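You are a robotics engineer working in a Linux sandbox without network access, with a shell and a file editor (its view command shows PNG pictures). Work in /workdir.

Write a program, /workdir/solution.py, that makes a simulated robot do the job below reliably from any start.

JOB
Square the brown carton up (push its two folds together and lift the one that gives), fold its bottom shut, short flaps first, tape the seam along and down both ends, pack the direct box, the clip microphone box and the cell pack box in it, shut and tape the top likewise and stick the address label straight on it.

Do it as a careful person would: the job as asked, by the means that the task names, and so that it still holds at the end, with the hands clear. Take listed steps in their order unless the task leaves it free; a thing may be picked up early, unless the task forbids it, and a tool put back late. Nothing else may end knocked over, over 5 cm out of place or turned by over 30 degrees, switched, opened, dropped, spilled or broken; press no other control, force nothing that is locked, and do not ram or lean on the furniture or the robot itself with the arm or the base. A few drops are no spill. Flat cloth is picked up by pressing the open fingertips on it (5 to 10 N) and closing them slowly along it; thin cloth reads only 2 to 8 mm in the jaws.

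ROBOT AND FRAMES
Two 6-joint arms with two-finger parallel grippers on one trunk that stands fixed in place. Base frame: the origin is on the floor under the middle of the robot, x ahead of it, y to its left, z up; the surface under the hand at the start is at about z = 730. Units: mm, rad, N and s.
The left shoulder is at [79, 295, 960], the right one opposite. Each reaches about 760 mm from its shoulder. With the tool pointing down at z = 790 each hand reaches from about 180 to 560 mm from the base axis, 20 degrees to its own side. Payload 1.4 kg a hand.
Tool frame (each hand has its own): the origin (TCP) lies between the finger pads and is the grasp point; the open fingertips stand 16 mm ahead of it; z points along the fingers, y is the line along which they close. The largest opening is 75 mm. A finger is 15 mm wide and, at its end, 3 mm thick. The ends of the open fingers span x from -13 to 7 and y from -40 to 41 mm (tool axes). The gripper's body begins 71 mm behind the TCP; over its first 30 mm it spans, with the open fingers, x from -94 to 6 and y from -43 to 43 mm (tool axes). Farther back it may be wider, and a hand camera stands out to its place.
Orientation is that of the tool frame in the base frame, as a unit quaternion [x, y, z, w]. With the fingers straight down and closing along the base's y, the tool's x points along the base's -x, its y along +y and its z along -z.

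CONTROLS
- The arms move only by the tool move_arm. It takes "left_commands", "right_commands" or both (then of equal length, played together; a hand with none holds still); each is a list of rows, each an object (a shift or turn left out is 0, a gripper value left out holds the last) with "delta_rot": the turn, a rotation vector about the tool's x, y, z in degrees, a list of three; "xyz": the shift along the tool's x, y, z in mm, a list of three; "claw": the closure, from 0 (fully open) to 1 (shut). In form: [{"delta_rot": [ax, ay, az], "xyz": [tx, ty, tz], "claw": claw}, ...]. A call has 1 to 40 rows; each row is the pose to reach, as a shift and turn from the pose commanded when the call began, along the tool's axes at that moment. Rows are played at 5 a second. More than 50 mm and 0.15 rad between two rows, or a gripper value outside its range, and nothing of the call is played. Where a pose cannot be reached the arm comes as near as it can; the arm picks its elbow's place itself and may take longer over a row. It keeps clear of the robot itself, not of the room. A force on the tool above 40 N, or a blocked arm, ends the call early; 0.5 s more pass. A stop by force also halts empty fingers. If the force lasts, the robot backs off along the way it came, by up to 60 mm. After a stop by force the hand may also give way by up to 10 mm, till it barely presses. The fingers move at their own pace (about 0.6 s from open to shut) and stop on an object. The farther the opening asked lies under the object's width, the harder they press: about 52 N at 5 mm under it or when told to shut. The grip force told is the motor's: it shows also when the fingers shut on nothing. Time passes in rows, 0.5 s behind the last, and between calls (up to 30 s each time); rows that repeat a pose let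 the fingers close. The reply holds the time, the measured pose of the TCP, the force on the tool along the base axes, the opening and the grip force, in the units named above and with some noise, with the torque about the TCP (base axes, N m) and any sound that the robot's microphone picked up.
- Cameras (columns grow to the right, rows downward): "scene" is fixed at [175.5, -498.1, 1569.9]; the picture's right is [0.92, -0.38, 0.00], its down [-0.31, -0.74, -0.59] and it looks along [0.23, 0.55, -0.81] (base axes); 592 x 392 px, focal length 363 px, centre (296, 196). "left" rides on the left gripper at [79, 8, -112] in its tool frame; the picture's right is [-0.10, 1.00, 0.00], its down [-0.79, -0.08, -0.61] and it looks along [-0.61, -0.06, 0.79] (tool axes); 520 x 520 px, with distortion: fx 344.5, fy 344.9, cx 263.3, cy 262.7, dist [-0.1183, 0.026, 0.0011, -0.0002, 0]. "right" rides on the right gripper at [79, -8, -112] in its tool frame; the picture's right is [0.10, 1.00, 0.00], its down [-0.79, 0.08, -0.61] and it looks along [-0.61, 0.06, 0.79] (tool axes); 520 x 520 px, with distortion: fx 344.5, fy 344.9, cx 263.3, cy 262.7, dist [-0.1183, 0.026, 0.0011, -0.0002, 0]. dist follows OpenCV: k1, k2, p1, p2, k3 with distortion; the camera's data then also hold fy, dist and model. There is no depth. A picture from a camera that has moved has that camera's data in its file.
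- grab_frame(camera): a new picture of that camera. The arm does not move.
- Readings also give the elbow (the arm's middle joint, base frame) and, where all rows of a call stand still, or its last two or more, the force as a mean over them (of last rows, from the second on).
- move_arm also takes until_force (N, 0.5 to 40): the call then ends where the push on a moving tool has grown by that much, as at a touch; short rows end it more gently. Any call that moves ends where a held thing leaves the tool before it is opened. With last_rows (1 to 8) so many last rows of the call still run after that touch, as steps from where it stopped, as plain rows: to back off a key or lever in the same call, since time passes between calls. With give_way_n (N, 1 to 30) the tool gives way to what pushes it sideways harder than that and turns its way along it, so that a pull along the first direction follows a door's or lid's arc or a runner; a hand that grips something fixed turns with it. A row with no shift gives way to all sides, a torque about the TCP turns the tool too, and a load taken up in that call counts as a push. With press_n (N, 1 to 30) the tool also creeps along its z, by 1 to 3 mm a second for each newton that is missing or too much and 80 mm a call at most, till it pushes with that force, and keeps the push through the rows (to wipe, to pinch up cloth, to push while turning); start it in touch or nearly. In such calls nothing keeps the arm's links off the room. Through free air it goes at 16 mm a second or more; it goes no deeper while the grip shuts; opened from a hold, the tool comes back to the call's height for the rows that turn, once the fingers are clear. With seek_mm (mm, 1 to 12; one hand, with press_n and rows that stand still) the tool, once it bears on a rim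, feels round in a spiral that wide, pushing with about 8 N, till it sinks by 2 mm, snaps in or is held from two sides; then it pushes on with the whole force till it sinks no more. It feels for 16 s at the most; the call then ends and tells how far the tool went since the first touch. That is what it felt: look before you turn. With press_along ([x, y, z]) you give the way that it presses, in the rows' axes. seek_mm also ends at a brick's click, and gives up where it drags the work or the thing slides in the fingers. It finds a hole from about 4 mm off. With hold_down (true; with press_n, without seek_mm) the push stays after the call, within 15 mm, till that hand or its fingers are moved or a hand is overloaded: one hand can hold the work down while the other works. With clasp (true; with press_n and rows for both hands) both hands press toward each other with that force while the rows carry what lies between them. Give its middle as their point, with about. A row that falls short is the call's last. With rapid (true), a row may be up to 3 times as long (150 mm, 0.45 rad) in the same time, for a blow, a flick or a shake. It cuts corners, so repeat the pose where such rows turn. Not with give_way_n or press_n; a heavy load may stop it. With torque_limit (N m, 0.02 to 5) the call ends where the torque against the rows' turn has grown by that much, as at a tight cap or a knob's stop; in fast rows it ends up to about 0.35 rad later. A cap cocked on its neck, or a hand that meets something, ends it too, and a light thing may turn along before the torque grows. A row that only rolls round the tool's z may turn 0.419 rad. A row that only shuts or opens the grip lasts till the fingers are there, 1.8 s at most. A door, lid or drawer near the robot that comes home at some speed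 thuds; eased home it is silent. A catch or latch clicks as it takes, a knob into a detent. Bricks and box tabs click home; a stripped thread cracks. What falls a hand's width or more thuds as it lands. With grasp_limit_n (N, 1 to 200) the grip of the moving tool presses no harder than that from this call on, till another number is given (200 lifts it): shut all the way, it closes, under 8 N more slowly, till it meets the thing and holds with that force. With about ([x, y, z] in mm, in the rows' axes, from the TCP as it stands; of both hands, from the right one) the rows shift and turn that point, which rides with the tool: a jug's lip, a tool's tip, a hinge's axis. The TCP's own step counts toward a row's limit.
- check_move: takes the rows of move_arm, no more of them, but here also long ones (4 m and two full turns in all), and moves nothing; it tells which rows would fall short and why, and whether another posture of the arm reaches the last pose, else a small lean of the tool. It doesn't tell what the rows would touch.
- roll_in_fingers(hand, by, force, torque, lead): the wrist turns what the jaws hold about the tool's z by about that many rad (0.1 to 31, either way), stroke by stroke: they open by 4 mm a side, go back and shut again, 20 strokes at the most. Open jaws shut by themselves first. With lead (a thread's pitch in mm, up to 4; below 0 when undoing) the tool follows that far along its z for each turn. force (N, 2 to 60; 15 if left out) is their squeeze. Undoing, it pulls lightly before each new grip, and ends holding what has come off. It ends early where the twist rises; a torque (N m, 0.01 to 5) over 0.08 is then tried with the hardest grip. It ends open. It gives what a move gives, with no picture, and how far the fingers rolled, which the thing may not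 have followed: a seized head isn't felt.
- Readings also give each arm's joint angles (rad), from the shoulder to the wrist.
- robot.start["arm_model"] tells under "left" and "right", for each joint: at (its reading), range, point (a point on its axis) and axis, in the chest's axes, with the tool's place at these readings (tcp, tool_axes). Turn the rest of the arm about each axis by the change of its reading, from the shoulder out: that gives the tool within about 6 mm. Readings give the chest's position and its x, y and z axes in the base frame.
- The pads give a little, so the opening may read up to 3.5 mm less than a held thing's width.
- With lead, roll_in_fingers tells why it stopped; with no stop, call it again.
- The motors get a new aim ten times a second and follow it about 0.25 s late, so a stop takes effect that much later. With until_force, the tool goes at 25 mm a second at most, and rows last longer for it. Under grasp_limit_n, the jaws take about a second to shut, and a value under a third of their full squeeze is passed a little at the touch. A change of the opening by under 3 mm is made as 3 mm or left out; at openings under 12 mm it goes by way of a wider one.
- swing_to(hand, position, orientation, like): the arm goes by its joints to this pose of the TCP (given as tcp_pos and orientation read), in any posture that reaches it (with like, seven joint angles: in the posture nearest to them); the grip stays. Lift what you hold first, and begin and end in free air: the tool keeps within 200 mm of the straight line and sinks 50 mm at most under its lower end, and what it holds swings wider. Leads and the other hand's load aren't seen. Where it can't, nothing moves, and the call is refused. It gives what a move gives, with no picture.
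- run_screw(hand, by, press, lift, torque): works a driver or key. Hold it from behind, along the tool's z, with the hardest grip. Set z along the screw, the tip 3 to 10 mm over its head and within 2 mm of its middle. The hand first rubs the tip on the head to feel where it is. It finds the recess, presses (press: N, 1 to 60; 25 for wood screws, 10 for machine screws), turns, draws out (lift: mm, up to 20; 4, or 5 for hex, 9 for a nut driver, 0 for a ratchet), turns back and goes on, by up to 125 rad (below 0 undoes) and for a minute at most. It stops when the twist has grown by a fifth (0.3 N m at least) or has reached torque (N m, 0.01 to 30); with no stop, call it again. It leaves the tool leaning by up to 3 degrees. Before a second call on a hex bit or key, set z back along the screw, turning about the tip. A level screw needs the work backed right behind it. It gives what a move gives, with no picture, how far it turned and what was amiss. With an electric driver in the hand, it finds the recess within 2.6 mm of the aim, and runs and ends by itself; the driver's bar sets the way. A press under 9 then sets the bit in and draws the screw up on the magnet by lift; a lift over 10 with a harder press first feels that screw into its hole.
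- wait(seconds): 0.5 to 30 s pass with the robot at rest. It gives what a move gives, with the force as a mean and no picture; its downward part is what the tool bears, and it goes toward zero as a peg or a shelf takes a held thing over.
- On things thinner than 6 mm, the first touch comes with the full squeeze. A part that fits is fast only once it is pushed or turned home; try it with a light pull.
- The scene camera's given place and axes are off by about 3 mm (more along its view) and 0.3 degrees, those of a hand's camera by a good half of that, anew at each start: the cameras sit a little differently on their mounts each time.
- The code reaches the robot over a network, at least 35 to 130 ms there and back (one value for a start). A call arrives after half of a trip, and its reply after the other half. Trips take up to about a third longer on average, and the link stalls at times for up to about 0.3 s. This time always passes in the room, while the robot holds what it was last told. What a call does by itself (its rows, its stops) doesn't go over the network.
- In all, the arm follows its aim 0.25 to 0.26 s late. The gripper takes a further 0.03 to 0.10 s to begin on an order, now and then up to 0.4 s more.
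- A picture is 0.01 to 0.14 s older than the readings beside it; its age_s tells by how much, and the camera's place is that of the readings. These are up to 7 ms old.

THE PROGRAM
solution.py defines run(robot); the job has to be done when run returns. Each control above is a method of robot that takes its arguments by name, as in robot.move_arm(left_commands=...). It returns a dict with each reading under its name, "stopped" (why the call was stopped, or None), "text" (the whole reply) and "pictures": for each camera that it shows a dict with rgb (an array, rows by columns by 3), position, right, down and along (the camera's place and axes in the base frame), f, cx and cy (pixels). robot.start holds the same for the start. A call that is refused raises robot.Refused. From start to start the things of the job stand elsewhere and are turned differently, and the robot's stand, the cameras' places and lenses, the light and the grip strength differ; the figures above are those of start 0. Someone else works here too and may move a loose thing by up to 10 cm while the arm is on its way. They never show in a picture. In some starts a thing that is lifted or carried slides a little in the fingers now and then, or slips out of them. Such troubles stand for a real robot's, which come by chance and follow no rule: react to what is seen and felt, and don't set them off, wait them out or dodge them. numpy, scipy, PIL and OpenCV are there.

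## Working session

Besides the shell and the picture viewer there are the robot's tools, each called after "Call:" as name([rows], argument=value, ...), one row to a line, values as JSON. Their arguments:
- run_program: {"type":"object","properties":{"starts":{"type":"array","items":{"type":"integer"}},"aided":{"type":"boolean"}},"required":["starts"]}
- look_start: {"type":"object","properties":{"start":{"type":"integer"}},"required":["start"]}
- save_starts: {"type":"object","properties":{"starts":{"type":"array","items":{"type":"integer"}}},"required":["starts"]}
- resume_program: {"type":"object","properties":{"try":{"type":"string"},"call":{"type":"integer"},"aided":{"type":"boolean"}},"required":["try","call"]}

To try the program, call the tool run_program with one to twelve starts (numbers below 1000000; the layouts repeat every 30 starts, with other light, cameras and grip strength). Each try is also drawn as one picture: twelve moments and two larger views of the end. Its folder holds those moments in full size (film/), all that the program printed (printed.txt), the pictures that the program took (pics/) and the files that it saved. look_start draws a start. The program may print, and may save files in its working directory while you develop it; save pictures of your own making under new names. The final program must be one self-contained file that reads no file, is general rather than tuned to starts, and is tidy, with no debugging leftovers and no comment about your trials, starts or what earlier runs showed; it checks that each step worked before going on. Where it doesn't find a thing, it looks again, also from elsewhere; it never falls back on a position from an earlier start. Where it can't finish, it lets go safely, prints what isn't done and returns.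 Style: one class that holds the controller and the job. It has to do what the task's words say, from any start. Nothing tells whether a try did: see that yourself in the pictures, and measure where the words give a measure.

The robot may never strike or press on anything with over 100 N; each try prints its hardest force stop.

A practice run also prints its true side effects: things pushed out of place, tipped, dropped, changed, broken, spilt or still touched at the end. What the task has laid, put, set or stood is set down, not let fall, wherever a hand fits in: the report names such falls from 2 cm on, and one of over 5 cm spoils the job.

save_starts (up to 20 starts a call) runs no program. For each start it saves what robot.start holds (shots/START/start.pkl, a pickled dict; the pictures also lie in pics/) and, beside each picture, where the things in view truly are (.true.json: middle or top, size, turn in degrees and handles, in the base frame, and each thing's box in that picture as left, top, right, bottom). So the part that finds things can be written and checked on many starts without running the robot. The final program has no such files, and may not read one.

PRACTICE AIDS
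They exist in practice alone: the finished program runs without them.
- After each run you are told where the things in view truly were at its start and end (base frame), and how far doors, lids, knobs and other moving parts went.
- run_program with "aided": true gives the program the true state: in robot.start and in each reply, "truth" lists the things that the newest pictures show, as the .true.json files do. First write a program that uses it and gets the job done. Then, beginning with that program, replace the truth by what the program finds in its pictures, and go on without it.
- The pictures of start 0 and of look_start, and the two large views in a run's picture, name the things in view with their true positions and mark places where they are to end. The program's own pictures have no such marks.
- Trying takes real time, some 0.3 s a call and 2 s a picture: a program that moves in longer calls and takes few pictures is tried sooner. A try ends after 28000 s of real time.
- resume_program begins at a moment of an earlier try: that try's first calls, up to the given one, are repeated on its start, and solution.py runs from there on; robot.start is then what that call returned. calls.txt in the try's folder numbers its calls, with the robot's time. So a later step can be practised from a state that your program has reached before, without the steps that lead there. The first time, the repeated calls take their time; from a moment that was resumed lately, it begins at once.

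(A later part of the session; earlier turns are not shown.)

```bash
cd /workdir; ls; wc -l src/*.py; cat dev/env.sh
```

```text
dev
job_all.py
last
pics
runs
shots
solution.py
src
src_bak1
src_bak2
start0
view
   303 src/a_geometry.py
    94 src/a_pictures.py
   129 src/a_poses.py
   367 src/b_motion.py
   423 src/c_vision.py
   168 src/d_stations.py
   406 src/e_handling.py
   311 src/f_carton.py
   120 src/g_tape.py
   172 src/h_pack.py
    81 src/i_work.py
     4 src/z_run.py
  2578 total
export OMP_NUM_THREADS=1 OPENBLAS_NUM_THREADS=1 PYTHONPATH=$PYTHONPATH:/workdir/dev; cd /workdir/dev
```

```bash
cd /workdir; cat src/e_handling.py
```

```text
    # ------------------------------------------------------------------------------- taking and setting down

    def holding(self, hand, width):
        return abs(self.reply[hand + '_width'] - width) < 9 and self.reply[hand + '_gripper_force'] > 4

    def bearing_load(self, hand, pose, *loads):
        """The aim for a pose with the weight of what the hand holds, and further loads."""
        thing = self.load(hand)
        if thing:
            p, R = compose(pose, thing.grip)
            loads += ((p + R @ thing.balance, thing.weight * UP),)
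        return self.pushing(hand, pose, *loads) if loads else pose

    def check_grip(self, hand):
        """Looks whether the hand's load has slid between the pads, and if so measures how it lies now."""
        thing = self.load(hand)
        if not self.holding(hand, thing.girth):
            raise RuntimeError(f'the {thing.name} has left the hand')
        views, old = [self.picture(hand)], copy.copy(thing)
        self.fit([thing], views, (12, 6, 4), spread=(8, 2, 3, 1, 4, 3))
        if thing.match < 0.5:
            p, R = self.pose(hand)
            swings = [turn(R[:, 1] * np.radians(angle)) for angle in (0, -20, 20, -45, 45)]
            starts = [(p + swing @ (old.p + along * old.R[:, 0] - p), swing @ old.R)
                      for swing in swings for along in (0, -30, 30, 60, 90)]
            self.fit_best(thing, views + [self.picture('scene')], starts, spread=(20, 2, 12, 1, 10, 3))
        slid = np.linalg.norm(thing.p - old.p) > 4 or angle_between(thing.R, old.R) > 6
        if not slid or thing.match < 0.5 or thing.doubt > 12:
            thing.p, thing.R, thing.grip = old.p, old.R, old.grip

    def take(self, hand, name, grip, girth, force):
        """Takes a thing from the table with a grip given in its frame, and lifts it."""
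        thing, opening = self.things[name], opening_for(name, girth)

        def at(up):
            return shifted(compose((thing.p, thing.R), grip), up * UP)

        self.approach(name, lambda: {hand: at(60)}, {hand: opening})
        self.move({hand: at(22)}, hold=1)
        self.move({hand: shifted(at(0), self.settle(hand, at(22)))}, step=10, hold=1)
        self.grip(hand, 0, grasp_limit_n=force)
        lifts = at(12), at(LIFT)
        thing.holder, thing.girth, thing.origin = hand, girth, (thing.p, thing.R)
        self.homes.setdefault(name, thing.origin)
        measured = compose(invert(self.pose(hand)), thing.origin)[0]
        thing.grip = vec(measured[0], invert(grip)[0][1], measured[2]), invert(grip)[1]
        if not self.holding(hand, girth):
            raise RuntimeError(f'the fingers have missed the {name}')
        self.move({hand: [self.bearing_load(hand, pose) for pose in lifts]}, step=12, hold=2)
        self.check_grip(hand)
        if thing.grip[0][2] > measured[2] + 9:
            self.release(hand, thing.origin)
            raise RuntimeError(f'the {name} has slid in the fingers')
        return thing

    def over(self, hand, place, up):
        """The tool's pose with its load so high over a place."""
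        return shifted(compose(place, invert(self.load(hand).grip)), up * UP)

    def drawn_in(self, hand, place):
        """A place for the hand's load, as much nearer to the shoulder as it takes to reach it."""
        places = [(place[0] + short * unit(level(SHOULDER[hand] - place[0], 0)), place[1]) for short in range(0, 121, 10)]
        return next((near for near in places
                     if all(slack(self.inverse(hand, self.over(hand, near, up))) > -8 for up in (0, 60))), place)

    def release(self, hand, place):
        """Lowers the hand's load onto the table, where it gets this pose, and leaves it."""
        place = self.drawn_in(hand, place)
        thing, above = self.load(hand), self.over(hand, place, 60)
        self.move({hand: self.bearing_load(hand, self.over(hand, place, 12))}, step=15, hold=1)
        self.move({hand: self.over(hand, place, -1)}, step=5, hold=2)
        self.grip(hand, opening_for(thing.name, thing.girth))
        thing.holder, thing.p, thing.R = None, *place
        self.move({hand: above}, hold=1)
        self.glance(thing.name)

    def set_down(self, hand, place):
        self.travel(hand, self.bearing_load(hand, self.over(hand, self.drawn_in(hand, place), LIFT)), hold=2)
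        self.check_grip(hand)
        self.release(hand, place)

    def grip_ease(self, hand, thing, grips, opening):
        """For each grip, how easily a hand gets to a thing with it and away again."""
        poses = [shifted(compose((thing.p, thing.R), grip), up * UP) for grip in grips for up in (0, 60)]
        flat = ('carton',) if self.things['carton'].shape[SHEAR] < 20 else ()
        ease = self.ease(hand, poses, opening, (thing.name, 'table', *flat))
        ground = [(p + hand_balls(hand, opening)[:12, :3] @ R.T)[:, 2].min() - TABLE - 20 for p, R in poses[::2]]
        return np.minimum(ease.reshape(-1, 2).min(1), ground)

    # -------------------------------------------------------------------------------------- clearing the way

    def packing_pose(self, name, c, Y, up):
        """The left tool's pose, and the box's, with a box so high over its place in the upright carton."""
        (x, y), offset, lean = PACKING[name]
        box = self.things[name]
        tilt = rx(np.interp(up, (95, 185), (0, -12))) @ ry(np.interp(up, (14, 70, 185), (lean, lean, -12)))
        place = c + Y @ vec(x, y, box.parts[0].half[2] - 45 + up), Y @ tilt @ rz(90)
        return compose(place, box_grip(box, 180, 0, offset, 11)[0]), place

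    def packing_grips(self, box):
        return [box_grip(box, yaw, 0, PACKING[box.name][1], 11)[0] for yaw in (180, 0)]

    @contextmanager
    def supposing(self, **changes):
        """Within this, the named things are thought replaced, or gone."""
        present = self.things
        self.things = {name: thing for name, thing in {**present, **changes}.items() if thing}
        try:
            yield
        finally:
            self.things = present

    def carton_for_packing(self):
        """The open carton where it is, or will be, while it is packed."""
        carton = self.things['carton']
        if self.turns == UPRIGHT and carton.shape[TOP:TOP + 2].min() < -15:
            return carton
        return self.posed_carton(UPRIGHT, *self.stations['pack'], np.r_[90, [90] * 4, -40, -40, 0, 0])

    def readiness(self, box, direct=True):
        """How easily the left hand could take a box for packing; unless direct, any grip counts for a little."""
        opening = 2 * box.parts[0].half[1] + 20
        with self.supposing(carton=self.carton_for_packing()):
            ease = self.grip_ease('left', box, self.packing_grips(box), opening).max()
            if ease < 9 and not direct:
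                grips = [box_grip(box, yaw, pitch, 0, 18)[0] for yaw in (0, 180) for pitch in (0, 24, 45)]
                ease = max(ease, min(self.grip_ease('left', box, grips, opening).max(), 9))
        return ease

    def transfer_plan(self, hand, box, places):
        """The best (worth, grip, girth, place) to take a box to one of some (worth, box) places with a hand."""
        yaws = range(0, 360, 90 if box.parts[0].half[0] < 32 else 180)
        grips = [box_grip(box, yaw, pitch, 0, 18) + (abs(pitch),)
                 for yaw in yaws for pitch in (0, 12, -12, 24, -24, 36, -36, 45, -45, 52, -52, 60, -60)]
        opening = min(WIDEST, max(girth for _, girth, _ in grips) + 20)
        start = self.grip_ease(hand, box, [grip for grip, _, _ in grips], opening)
        usable = [k for k in np.argsort(-start)[:8] if start[k] > -1]
        plans = []
        for worth, place in places[:40] if usable else []:
            for spin in yaws if len(yaws) == 2 else (0, 180):
                turned = copy.copy(place)
                turned.R = place.R @ rz(spin)
                end = self.grip_ease(hand, turned, [grips[k][0] for k in usable], opening)
                plans += [(min(start[k], there, 12) + worth - 0.05 * grips[k][2], *grips[k][:2], (turned.p, turned.R))
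                          for k, there in zip(usable, end) if there > -1]
        return max(plans, key=lambda plan: plan[0], default=None)

    def transfer(self, hand, name, plan):
        """Carries out a plan to move a box, and tells whether there was one."""
        if plan:
            self.take(hand, name, *plan[1:3], 25)
            self.set_down(hand, plan[3])
            if hand == 'right':
                self.rest(hand)
        return bool(plan)

    def parking_places(self, box, reserved, direct):
        """Places for a box that are out of the way and handy for packing, each with its worth, the best first."""
        places = self.free_places(box, reserved, range(230, 680, 30), range(140, 520, 30), range(0, 180, 30))
        places = sorted(places, key=lambda place: 0.02 * place[1].p[0] - min(place[0], 20))[:220]
        places = [(min(room, self.readiness(moved, direct), 20), moved) for room, moved in places]
        return sorted(places, key=lambda place: -place[0] - 0.02 * place[1].p[1])

    def room_to_pack(self, box, others, reserved):
        """Balls that fill the room for the next box and the hand on it, from which the other boxes have to keep."""
        if min(self.room_for(box, reserved), self.readiness(box)) < 6:
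            with self.supposing(**dict.fromkeys(others)):
                places = self.parking_places(box, reserved, True)[:30]
            box = max(places, default=(0, box), key=lambda place: place[0] + 0.2 * min(self.readiness(place[1]), 10))[1]
        grips, opening = self.packing_grips(box), 2 * box.parts[0].half[1] + 20
        with self.supposing(carton=self.carton_for_packing(), **dict.fromkeys(others)):
            p, R = compose((box.p, box.R), grips[self.grip_ease('left', box, grips, opening).argmax()])
        hand = hand_balls('left', opening)
        return np.vstack([np.c_[p + hand[:, :3] @ R.T, hand[:, 3]], self.load_balls(box, (box.p, box.R))])

    def box_handiness(self, box):
        grips = [box_grip(box, yaw, pitch, 0, 18)[0] for yaw in range(0, 360, 90 if box.parts[0].half[0] < 32 else 180)
                 for pitch in (0, 24, 45)]
        return max(self.grip_ease(hand, box, grips, WIDEST).max() for hand in HANDS)

    def park(self, name, reserved, urgent, towed):
        """Moves a box if it should be and can be moved, and tells so; unless it is urgent, it may wait less handily."""
        box = self.things[name]
        state, places = min(self.room_for(box, reserved), self.readiness(box, urgent)), []
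        if state > 5:
            return False
        for direct, least in [(True, state + 4)] if urgent else [(True, 5), (False, state + 4)]:
            places = [place for place in self.parking_places(box, reserved, direct) if place[0] > least]
            if self.transfer('left', name, self.transfer_plan('left', box, places)):
                return True
        if places and towed:
            return self.fetch_box(name)
        return bool(places) and self.transfer('right', name, self.relay_plan(box))

    def fetch_box(self, name):
        """Tows a box that no hand can grip to where one can, and tells whether it did."""
        box = self.things[name]
        shift = self.fetching(box, self.box_handiness) if self.box_handiness(box) < 0 else None
        if shift is not None:
            self.tow(name, shift)
        return shift is not None

    def park_boxes(self):
        """Moves the boxes that are in the way to the left, and the next one to be packed to where it is handy."""
        first, *others = [name for name in BOXES if name not in self.packed]
        reserved = self.reserved(self.stations if self.turns != UPRIGHT else ['pack'])
        wider = np.vstack([reserved, self.room_to_pack(self.things[first], others, reserved)])
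        for _ in range(4 + 3 * len(others)):
            names = sorted([first] + others, key=lambda name: -self.things[name].p[1])
            if not any(self.park(name, reserved if name == first else wider, name == first, towed)
                       for towed in (False, True) for name in names):
                return

    def relay_plan(self, box):
        """A plan for the right hand to bring a box to where the left one gets it well."""
        points = np.vstack([lattice(piece, 40) for piece in parts_of(self.things['carton'])])
        places = self.free_places(box, np.c_[points, np.full(len(points), 8)], range(280, 620, 40), range(-160, 240, 40),
                                  range(0, 180, 45))
        grips = [box_grip(box, yaw, pitch, 0, 18)[0] for yaw in (0, 180) for pitch in (0, 24)]
        places = [(min(room, self.grip_ease('left', moved, grips, WIDEST).max(), 12) - 0.01 * moved.p[1], moved)
                  for room, moved in places if room > 5 and np.linalg.norm(moved.p - box.p) > 50]
        return self.transfer_plan('right', box, sorted([p for p in places if p[0] > 4], key=lambda place: -place[0]))

    def carrying(self, place):
        """The ease of the best grip for carrying the gun to a place, and that grip."""
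        gun, there = self.things['gun'], copy.copy(self.things['gun'])
        there.p, there.R = place
        ease = np.minimum(self.grip_ease('right', gun, GUN_CARRY, 66), self.grip_ease('right', there, GUN_CARRY, 66))
        best = np.argmax(np.minimum(ease, 14) - 0.5 * np.arange(len(ease)))
        return ease[best], GUN_CARRY[best]

    def carry_gun(self, place):
        self.take('right', 'gun', self.carrying(place)[1], 22, 200)
        self.set_down('right', place)

    def gun_handiness(self, gun):
        return self.grip_ease('right', gun, GUN_CARRY, 66).max()

    def fetch_gun(self):
        """Tows the gun to where the right hand can grip it."""
        self.homes.setdefault('gun', (self.things['gun'].p, self.things['gun'].R))
        shift = self.fetching(self.things['gun'], self.gun_handiness)
        if shift is None:
            raise RuntimeError('the gun cannot be gripped')
        self.tow('gun', shift)

    def ready_gun(self):
        """Turns the gun to where the right hand can take it for work, clear of the carton's stations."""
        gun = self.things['gun']
        reserved = self.reserved(self.stations if self.things['carton'].shape[SHEAR] < 20 else ['tape'])

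        def worth(room, placed):
            return min(room, self.grip_ease('right', placed, [GUN_WORK], 66)[0], 20)

        for _ in range(5):
            now = worth(self.room_for(gun, reserved), gun)
            if now > min(self.gun_worth - 6, 6):
                return
            places = self.free_places(gun, reserved, range(300, 600, 30), range(-680, -330, 30), range(20, 120, 10))
            places = sorted([(worth(*place), place[1]) for place in places], key=lambda place: -place[0])[:60]
            self.gun_worth = places[0][0] if places else now
            places = [(min(value, self.carrying((placed.p, placed.R))[0] + 8), placed) for value, placed in places]
            value, best = max(places, default=(now, None),
                              key=lambda place: place[0] - 0.01 * np.linalg.norm(place[1].p - gun.p))
            if value > max(now, min(self.gun_worth - 6, 4)):
                self.carry_gun((best.p, best.R))
                self.rest('right')
                return
            if self.gun_worth > now + 6:
                self.fetch_gun()
        raise RuntimeError('there is no place for the gun')

    def return_gun(self):
        """Puts the gun back as it lay; where the grip does not reach that far, it is towed the last of the way."""
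        p, R = self.homes['gun']
        places = [(p + short * unit(level(SHOULDER['right'] - p, 0)), R) for short in range(0, 161, 10)]
        for _ in range(7):
            gun = self.look('gun')
            off, straight = np.linalg.norm(gun.p - p), angle_between(gun.R, R) < 15
            if straight and off < 25:
                return
            place = next((place for place in places if self.carrying(place)[0] > 0), None)
            if straight and off < (np.linalg.norm(place[0] - p) + 25 if place else 170):
                self.tow('gun', level(p - gun.p, 0))
            elif place:
                self.carry_gun(place)
            else:
                self.fetch_gun()
        raise RuntimeError('the gun is not back in its place')

    # ------------------------------------------------------------------------- sliding things under the fingertips

    def drag_way(self):
        """The poses through which the flat carton best gets past the other things to its squaring place."""
        (c, Y), (goal, heading) = self.frame(), self.stations['square']
        start, end = vec(*c[:2], 0), vec(*goal[:2], wrap(bearing(heading[:, 0]) - bearing(Y[:, 0])))
        rim = lattice(part((0, 0, 0), (121, 171, 0)), 30)
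        rim = rim[(np.abs(rim[:, :2]) > (120, 170)).any(1)]
        obstacles, plans = self.obstacles(('table', 'carton')), []
        turning = [start[:2], (start + end)[:2] / 2]
        turning += [end[:2] + by for by in itertools.product(range(-120, 61, 30), range(-90, 91, 45))]
        for place, shares in itertools.product(turning, ((0, 1), (0.5, 0.5))):
            stops = [start] + [vec(*place, share * end[2]) for share in shares] + [end]
            legs = [np.linalg.norm((b - a) * (1, 1, 3)) for a, b in zip(stops, stops[1:])]
            way = np.vstack([start] + [np.linspace(a, b, 1 + int(np.ceil(leg / 15)))[1:]
                                       for a, b, leg in zip(stops, stops[1:], legs)])
            middles, axes = np.c_[way[:, :2], np.full(len(way), TABLE + 10)], rz(way[:, 2]) @ Y
            rims = middles[:, None] + rim @ np.swapaxes(axes, 1, 2)
            room = np.minimum(gaps(np.concatenate([rims, 0 * rims[..., :1]], -1), obstacles),
                              self.on_table(middles[:, None]) - 60)
            plans.append((sum(legs) + (np.maximum(18 - room, 0) ** 2).sum() / 4, list(zip(middles, axes))))
        return min(plans, key=lambda plan: plan[0])[1]

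    def drag_holds(self, way):
        """How easily the hands lead the flat carton along a way, and each one's spot on it, heading and roll."""
        Y, plans = way[len(way) // 2][1], []
        for slant, shift in itertools.product((0, -20, 20, -40, 40), ((0, 0, 0), (-40, 0, 0), (0, 40, 0), (40, 0, 0))):
            holds, eases, postures = {}, [], {}
            for hand in HANDS:
                spot = np.clip((shift + rz(slant) @ vec(0, 90 * SIDE[hand], 0)) @ Y, (-100, -150, 0), (100, 150, 0))
                points = np.array([c + A @ spot for c, A in (way[0], way[len(way) // 2], way[-1])])
                points = np.vstack([points, points[::2] + 40 * UP])
                leans = list(itertools.product(-SIDE[hand] * vec(80, 60, 40, 20), (0, -40, 40)))
                ease = self.ease(hand, [on_top(point, *lean) for lean in leans for point in points], 0, ('table', 'carton'))
                ease = np.minimum(ease.reshape(len(leans), -1).min(1), 20) - 0.1 * np.arange(len(leans))
                holds[hand] = spot, *leans[ease.argmax()]
                postures[hand] = np.array([self.inverse(hand, on_top(point, *holds[hand][1:])) for point in points])
                eases += [ease.max(), self.on_table(points) - 10]
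            if min(eases) > -10:
                eases.append(ball_gaps(*[self.balls(hand, postures[hand], 0) for hand in HANDS]).min() - 20)
            plans.append((min(eases) - 0.05 * (abs(slant) + np.abs(shift).sum()), holds))
        return max(plans, key=lambda plan: plan[0])

    def drag(self, name, way, holds, force):
        """Presses fingertips on a thing and leads it along a way; a hold is a spot on it and the lean of the tool."""
        thing, last = self.things[name], len(way) - 1

        def aim(hand, k, push, up):
            point, before = (way[i][0] + way[i][1] @ holds[hand][0] for i in (k, max(k - 1, 0)))
            pull = 0.4 * (push + thing.weight) * (point - before) / max(np.linalg.norm(point - before), 2) * (push > 0)
            return self.pushing(hand, on_top(point + up * UP, *holds[hand][1:]), (point, pull - push * UP))

        def play(*stages, **options):
            self.move({hand: [aim(hand, *stage) for stage in stages] for hand in holds}, **options)

        self.gather({hand: aim(hand, 0, 0, 40) for hand in holds}, dict.fromkeys(holds, 0))
        before = points_of(thing)
        self.glance(name)
        if np.abs(points_of(thing) - before).mean() < 6:
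            play((0, 0, 6), step=12)
            play((0, force, -1), step=4, hold=2)
            play(*[(k, force, -1) for k in range(len(way))], step=8, hold=2)
            thing.p, thing.R = compose(way[last], compose(invert(way[0]), (thing.p, thing.R)))
            play((last, 0, 8), (last, 0, 40), step=12, hold=1)

    def towing(self, thing, shift):
        """How easily a hand slides a thing by a shift, the way of its top and that hand's hold."""
        top = level(thing.p + thing.R @ thing.balance, points_of(thing)[:, 2].max())
        points, plans = [top, top + shift, top + 40 * UP, top + shift + 40 * UP], []
        for hand in HANDS:
            headings = bearing(top - SHOULDER[hand]) + vec(0, -20, 20)
            leans = [(heading, roll, lean) for lean, roll in ((38, 0), (46, 0), (54, 50), (54, -50), (62, 75), (62, -75))
                     for heading in headings]
            ease = self.ease(hand, [on_top(point, *lean) for lean in leans for point in points], 0, [thing.name])
            ease = np.minimum(ease.reshape(len(leans), -1).min(1), 15) - 0.1 * np.arange(len(leans))
            plans.append((ease.max(), {hand: (np.zeros(3), *leans[ease.argmax()])}))
        ease, holds = max(plans, key=lambda plan: plan[0])
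        return ease, [(top + share * shift, np.eye(3)) for share in np.linspace(0, 1, 6)], holds

    def tow(self, name, shift):
        thing = self.things[name]
        self.drag(name, *self.towing(thing, shift)[1:], 3 + 1.5 * thing.weight)
        self.look(name)

    def fetching(self, thing, handiness):
        """The shift that makes a thing the most handy and by which it can be towed, if one does it any good."""
        points = np.vstack([lattice(piece, 30) for piece in parts_of(thing, hidden=True)])
        others, now, plans = self.obstacles(('table', thing.name)), handiness(thing), []

        def room(shift):
            return min(gaps(np.c_[points + shift, np.zeros(len(points))], others), self.on_table(points + shift) + 20)

        for length, angle in itertools.product((40, 80, 120), range(0, 360, 20)):
            moved, shift = copy.copy(thing), rz(angle) @ vec(length, 0, 0)
            moved.p = thing.p + shift
            if min(room(share * shift) for share in (0.3, 0.6, 1)) > min(room(0) - 1, 10):
                plans.append((min(handiness(moved), 14) - 0.02 * length, shift))
        plans = sorted([plan for plan in plans if plan[0] > now + 5], key=lambda plan: -plan[0])
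        return next((shift for _, shift in plans if self.towing(thing, shift)[0] > -3), None)

    def move_flat_carton(self):
        """Drags the flat carton, stroke by stroke, till it lies well for squaring."""
        wanted = min(self.comfort('square', *self.stations['square']) - 4, 10)
        for _ in range(10):
            self.look('carton')
            way = self.drag_way()
            if len(way) < 2 or self.comfort('square', *self.frame()) > wanted:
                return
            way = [pose for pose in way if angle_between(pose[1], way[0][1]) < 62]
            for count in (len(way), len(way) * 2 // 3, len(way) // 3):
                ease, holds = self.drag_holds(way[:max(count, 2)])
                if ease > 6:
                    break
            self.drag('carton', way[:max(count, 2)], holds, 3)
        raise RuntimeError('the flat carton does not come to its place')
```

```bash
cd /workdir; cat dev/t6.py; cat src/a_poses.py; cat src/i_work.py src/z_run.py
```

```text
def run(robot):
    d = main(robot); gun = d.things['gun']
    def truth():
        for c in ('right','scene'):
            t = {t['name']: t for t in robot.grab_frame(camera=c).get('truth', [])}.get('blue tape gun')
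            if t: return np.r_[t['centre'], t['yaw']]
    old = d.move
    def move(paths, **k):
        old(paths, **k); d.log('   tip', fmt(d.spot('right', (6, 0, 16))), 'aim', fmt(compose(d.aimed('right'), (vec(6, 0, 16), np.eye(3)))[0]), 'F', fmt(d.reply['right_contact_force']), 'q3', round(d.joints('right')[2], 2))
    d.move = move
    for force, beyond in ((8, 0), (14, 0), (8, 26), (14, 26)):
        shift = d.fetching(gun, d.gun_handiness)
        if shift is None: break
        ease, way, holds = d.towing(gun, shift); h = holds['right']
        holds['right'] = (-beyond * unit(shift) + gun.R @ vec(13, 9, 0), *h[1:])
        d.log('TOW', force, beyond, fmt(shift), round(ease), h[1:], fmt(way[0][0]))
        try: d.drag('gun', way, holds, force)
        except RuntimeError as e: d.log(e); d.let_go()
        d.place(gun, d.views_around(gun.p)); d.log('now', fmt(gun.p), round(bearing(gun.R[:, 0])), gun.match)


# ------------------------------------------------------------------------------------------- tool poses
# c is the carton's middle and Y its heading: x away from the robot, y along the seams to the left.

FOLD_SPOT = {'left': (0, -3, 16), 'right': (0, -30, 16)}
FOLD_LEAN = {'left': -33, 'right': 30}
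FOLD_WIDTH = {'left': 0, 'right': 60}
# The height of each fingertip's edge when it sits in a fold, and when the finger rests on the table.
FOLD_HEIGHT = {'left': 2.3, 'right': 9.5}
FOLD_HEEL = {'left': 2.8, 'right': 1.0}
# How far ahead of its middle and how high the carton is clasped as it lies or stands, and the hands' pitch.
CLASP = {LYING: (0, 848, 10), INVERTED: (-44, 851, 62), LYING_AGAIN: (0, 848, 10), UPRIGHT: (-44, 800, 52)}
CLASP_LEAN = 44
LIFT = 32
LABEL_ASIDE = -36
STANDING = {INVERTED: TABLE + 121, UPRIGHT: TABLE + 53}
# Tool poses on the gun's handle: the one that works with it, and those that may carry it.
GUN_WORK = vec(-42, -18.5, -2), rz(180) @ DOWN
GUN_CARRY = [(GUN_WORK[0], ry(-pitch) @ GUN_WORK[1]) for pitch in (0, 12, -12)]
GUN_CARRY += [(vec(-72, -18.5, -2), ry(-pitch) @ DOWN) for pitch in (0, 10, 20, 30, 40, 50)]
GUN_CARRY += [(vec(-52, -18.5, -2), ry(-pitch) @ GUN_WORK[1]) for pitch in (-24, 24)]
# Where each box goes in the carton, how far from its middle it is gripped, and how the hand leans there.
PACKING = {'direct box': ((-7, -3), 22, 0), 'clip microphone box': ((18, -37), 36, -8),
           'cell pack box': ((16, 60), -12, -9)}


def level(point, height):
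    return vec(point[0], point[1], height)


def at_fold(hand, c, Y, out, height):
    """A leaning fingertip beside a fold of the flat carton."""
    point = level(c, TABLE + height) + Y @ vec(0, SIDE[hand] * (174 + out), 0)
    return tip_at(point, Y @ rx(FOLD_LEAN[hand]) @ DOWN, FOLD_SPOT[hand])


def in_notch(foot, Y, shear, up=0):
    """The right pad's corner in the notch on top of the wall that stands on foot, and that corner's place."""
    point = foot + Y @ vec(0, -140 * cos(shear) - 2, 140 * sin(shear) + up)
    return tip_at(point, Y @ rx(np.interp(shear, (100, 130), (30, 12))) @ DOWN, FOLD_SPOT['right']), point


def hinged_at(c, Y, foot, tipped):
    """The middle of the tube when it is tipped about its far lower edge, which is foot ahead of its middle."""
    return c + Y @ (np.eye(3) - ry(tipped)) @ vec(foot, 0, -74)


def at_fork(c, Y, tipped, pitch, depth, low=0):
    """The right fingers around the upper near flap of the tube, whose edge is depth inside and low under them."""
    R = Y @ ry(90 - pitch) @ rz(25) @ ry(90) @ rz(-90)
    return c + Y @ ry(tipped) @ vec(-121, 0, 72) + R @ vec(0, -low, depth - 16), R


def astride(hand, point, Y, pitch, lean, out):
    """An open hand whose lower pad faces an end wall, level with a point of the carton's middle plane."""
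    s = SIDE[hand]
    return tip_at(point + Y @ vec(0, s * (104 + out), 0), Y @ ry(-pitch) @ rx(-s * lean) @ DOWN, (-1.5, s * 37.5, 16))


def sideways(hand, lean, pitch):
    """Tool axes of a hand that reaches in from its own side with the camera underneath."""
    return ry(-pitch) @ rx(-SIDE[hand] * lean) @ rz(-90 * SIDE[hand]) @ DOWN


def on_short_flap(hand, c, Y, angle, radius=56, out=0):
    """Tool pose, point of touch and way of the push for shut fingers that fold a short flap in."""
    s = SIDE[hand]
    normal = Y @ vec(0, s * cos(angle), sin(angle))
    point = c + Y @ vec(0, s * (102 - radius * sin(angle)), 47 + radius * cos(angle)) + (2 + out) * normal
    R = Y @ sideways(hand, np.interp(angle, (0, 90, 135, 160), (52, 45, 36, 25)), 10)
    return tip_at(point, R, (np.interp(angle, (35, 60), (-9, 6)), 0, 16)), point, -normal


def inside_short_flap(hand, c, Y, angle, radius=55, out=0):
    """The same for the outer pad of a hand that bends a short flap outward."""
    s = SIDE[hand]
    normal = Y @ vec(0, s * cos(angle), -sin(angle))
    point = c + Y @ vec(0, s * (102 + radius * sin(angle)), 47 + radius * cos(angle)) - (2 + out) * normal
    R = Y @ ry(-10) @ rx(-s * np.interp(angle, (0, 70), (8, 45))) @ DOWN
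    return tip_at(point, R, (-1.5, -s * 25, 16)), point, normal


def on_long_flap(hand, c, Y, angle, radius=56, out=0):
    """The same for a long flap: the left hand has the far one, the right hand the near one."""
    s = SIDE[hand]
    normal = Y @ vec(s * cos(angle), 0, sin(angle))
    point = (c + Y @ vec(s * (72 - radius * sin(angle)), 8 + 4 * s, 51 + radius * cos(angle))
             + (2 + out + 5 * cos(angle)) * normal)
    R = Y @ sideways(hand, np.interp(angle, (0, 40), (58, 52)), 8)
    return tip_at(point, R, (6 * sin(angle), 0, 16)), point, -normal


def on_both_flaps(c, Y, angle, up=0):
    """Tool pose, point of touch and opening for the left hand with a finger on each long flap."""
    point = c + Y @ vec(0, 80, 51 + 52 * cos(angle) + 2 * sin(angle) + up)
    return tip_at(point, Y @ sideways('left', 45, 0), (6, 0, 16)), point, 2 * (72 - 52 * sin(angle))


def over_the_gun(c, Y, up, x=8, heading=-80, roll=-48):
    """The left fingertips on the shut flaps, reaching over the gun at the carton's left end."""
    return tip_at(c + Y @ vec(x, 0, 54 + up), Y @ rz(heading) @ ry(-34) @ rz(roll) @ DOWN)


def gun_at(c, Y, place, raised):
    """Pose of the gun with its roller at a place, counted from the middle of the carton's top."""
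    R = Y @ rz(-90) @ rx(90) @ rz(-raised)
    return c + Y @ (place + 54 * UP) - R @ ROLLER, R


def box_grip(thing, yaw, pitch, offset, depth):
    """Tool pose in a box's frame, and the box's width between the pads."""
    half = thing.parts[0].half
    point = rz(yaw) @ vec(-offset, 0, half[2] - depth)
    return tip_at(point, rz(yaw) @ ry(-pitch) @ DOWN), 2 * half[1 if yaw % 180 == 0 else 0]


def opening_for(name, girth):
    return min(WIDEST, girth + (44 if name == 'gun' else 20))


def label_axes(pitch, skew, flip):
    """Axes of a tool that pinches a level label which stretches along -y from it."""
    return rx(-pitch) @ DOWN @ ry(skew) @ rz(180 * flip)


def on_top(point, heading, roll, lean=38):
    """Shut fingertips on a point, leaning so far that the give of the wrist keeps their push light."""
    return tip_at(point, rz(heading) @ ry(-lean) @ rz(roll) @ DOWN, (6, 0, 16))

    # ---------------------------------------------------------------------------------------------- the job

    def prepare(self):
        if not self.stations:
            self.choose_stations()
        self.ready_gun()
        self.park_boxes()

    def shut_bottom(self):
        self.turn_to(INVERTED)
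        self.bring('tape')
        self.shut()

    def finish(self):
        self.let_go()
        self.return_gun()
        self.rest(*HANDS)

    def let_go(self):
        """Takes the hands away from the work and sets down what they hold, but for the sticky label."""
        for hand in HANDS:
            self.anchor(hand)
            thing = self.load(hand)
            if thing and not self.holding(hand, thing.girth):
                self.grip(hand, opening_for(thing.name, thing.girth))
                thing.holder, thing.R = None, rz(bearing(thing.R[:, 0]))
                thing.p = level(thing.p, TABLE + thing.height)
                self.mislaid.add(thing.name)
            elif not thing and self.reply[hand + '_gripper_force'] > 4:
                self.grip(hand, self.reply[hand + '_width'] + 16)
            self.back_off(hand)
        for hand in HANDS:
            if self.load(hand) and self.load(hand).origin:
                self.set_down(hand, self.load(hand).origin)
            self.rest(hand)

    def recover(self):
        """Lets go after a mishap and finds out how things stand."""
        self.let_go()
        if 'carton' in self.things and self.stations:
            self.find_carton()
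            for name in sorted(self.mislaid):
                self.find_fallen(name)
                self.mislaid.remove(name)
            self.review()

    def steps(self):
        return [('find the things', self.survey),
                ('make room', self.prepare),
                ('square the carton', self.square),
                ('shut and tape the bottom', self.shut_bottom),
                ('turn the carton upright', lambda: self.turn_to(UPRIGHT)),
                ('pack the boxes', self.pack),
                ('shut and tape the top', self.shut),
                ('stick the label on', self.label)]

    def attempt(self, name, step):
        """Tries a step a few times; tells whether it got done."""
        for tried in range(8):
            try:
                if tried:
                    self.recover()
                step()
                return True
            except (RuntimeError, self.robot.Refused) as trouble:
                print(f'Trying to {name}: {trouble}.')
        return False

    def work(self):
        steps = self.steps()
        while steps and self.attempt(*steps[0]):
            steps.pop(0)
        if steps:
            self.attempt('let go', self.let_go)
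        if 'gun' in self.homes and not self.attempt('put the tape gun back', self.finish):
            steps.append(('put the tape gun back', self.finish))
        if steps:
            print('Not done: ' + '; '.join(name for name, _ in steps) + '.')
        else:
            print('The carton is packed, shut, taped and labelled.')


def run(robot):
    Packer(robot).work()
```

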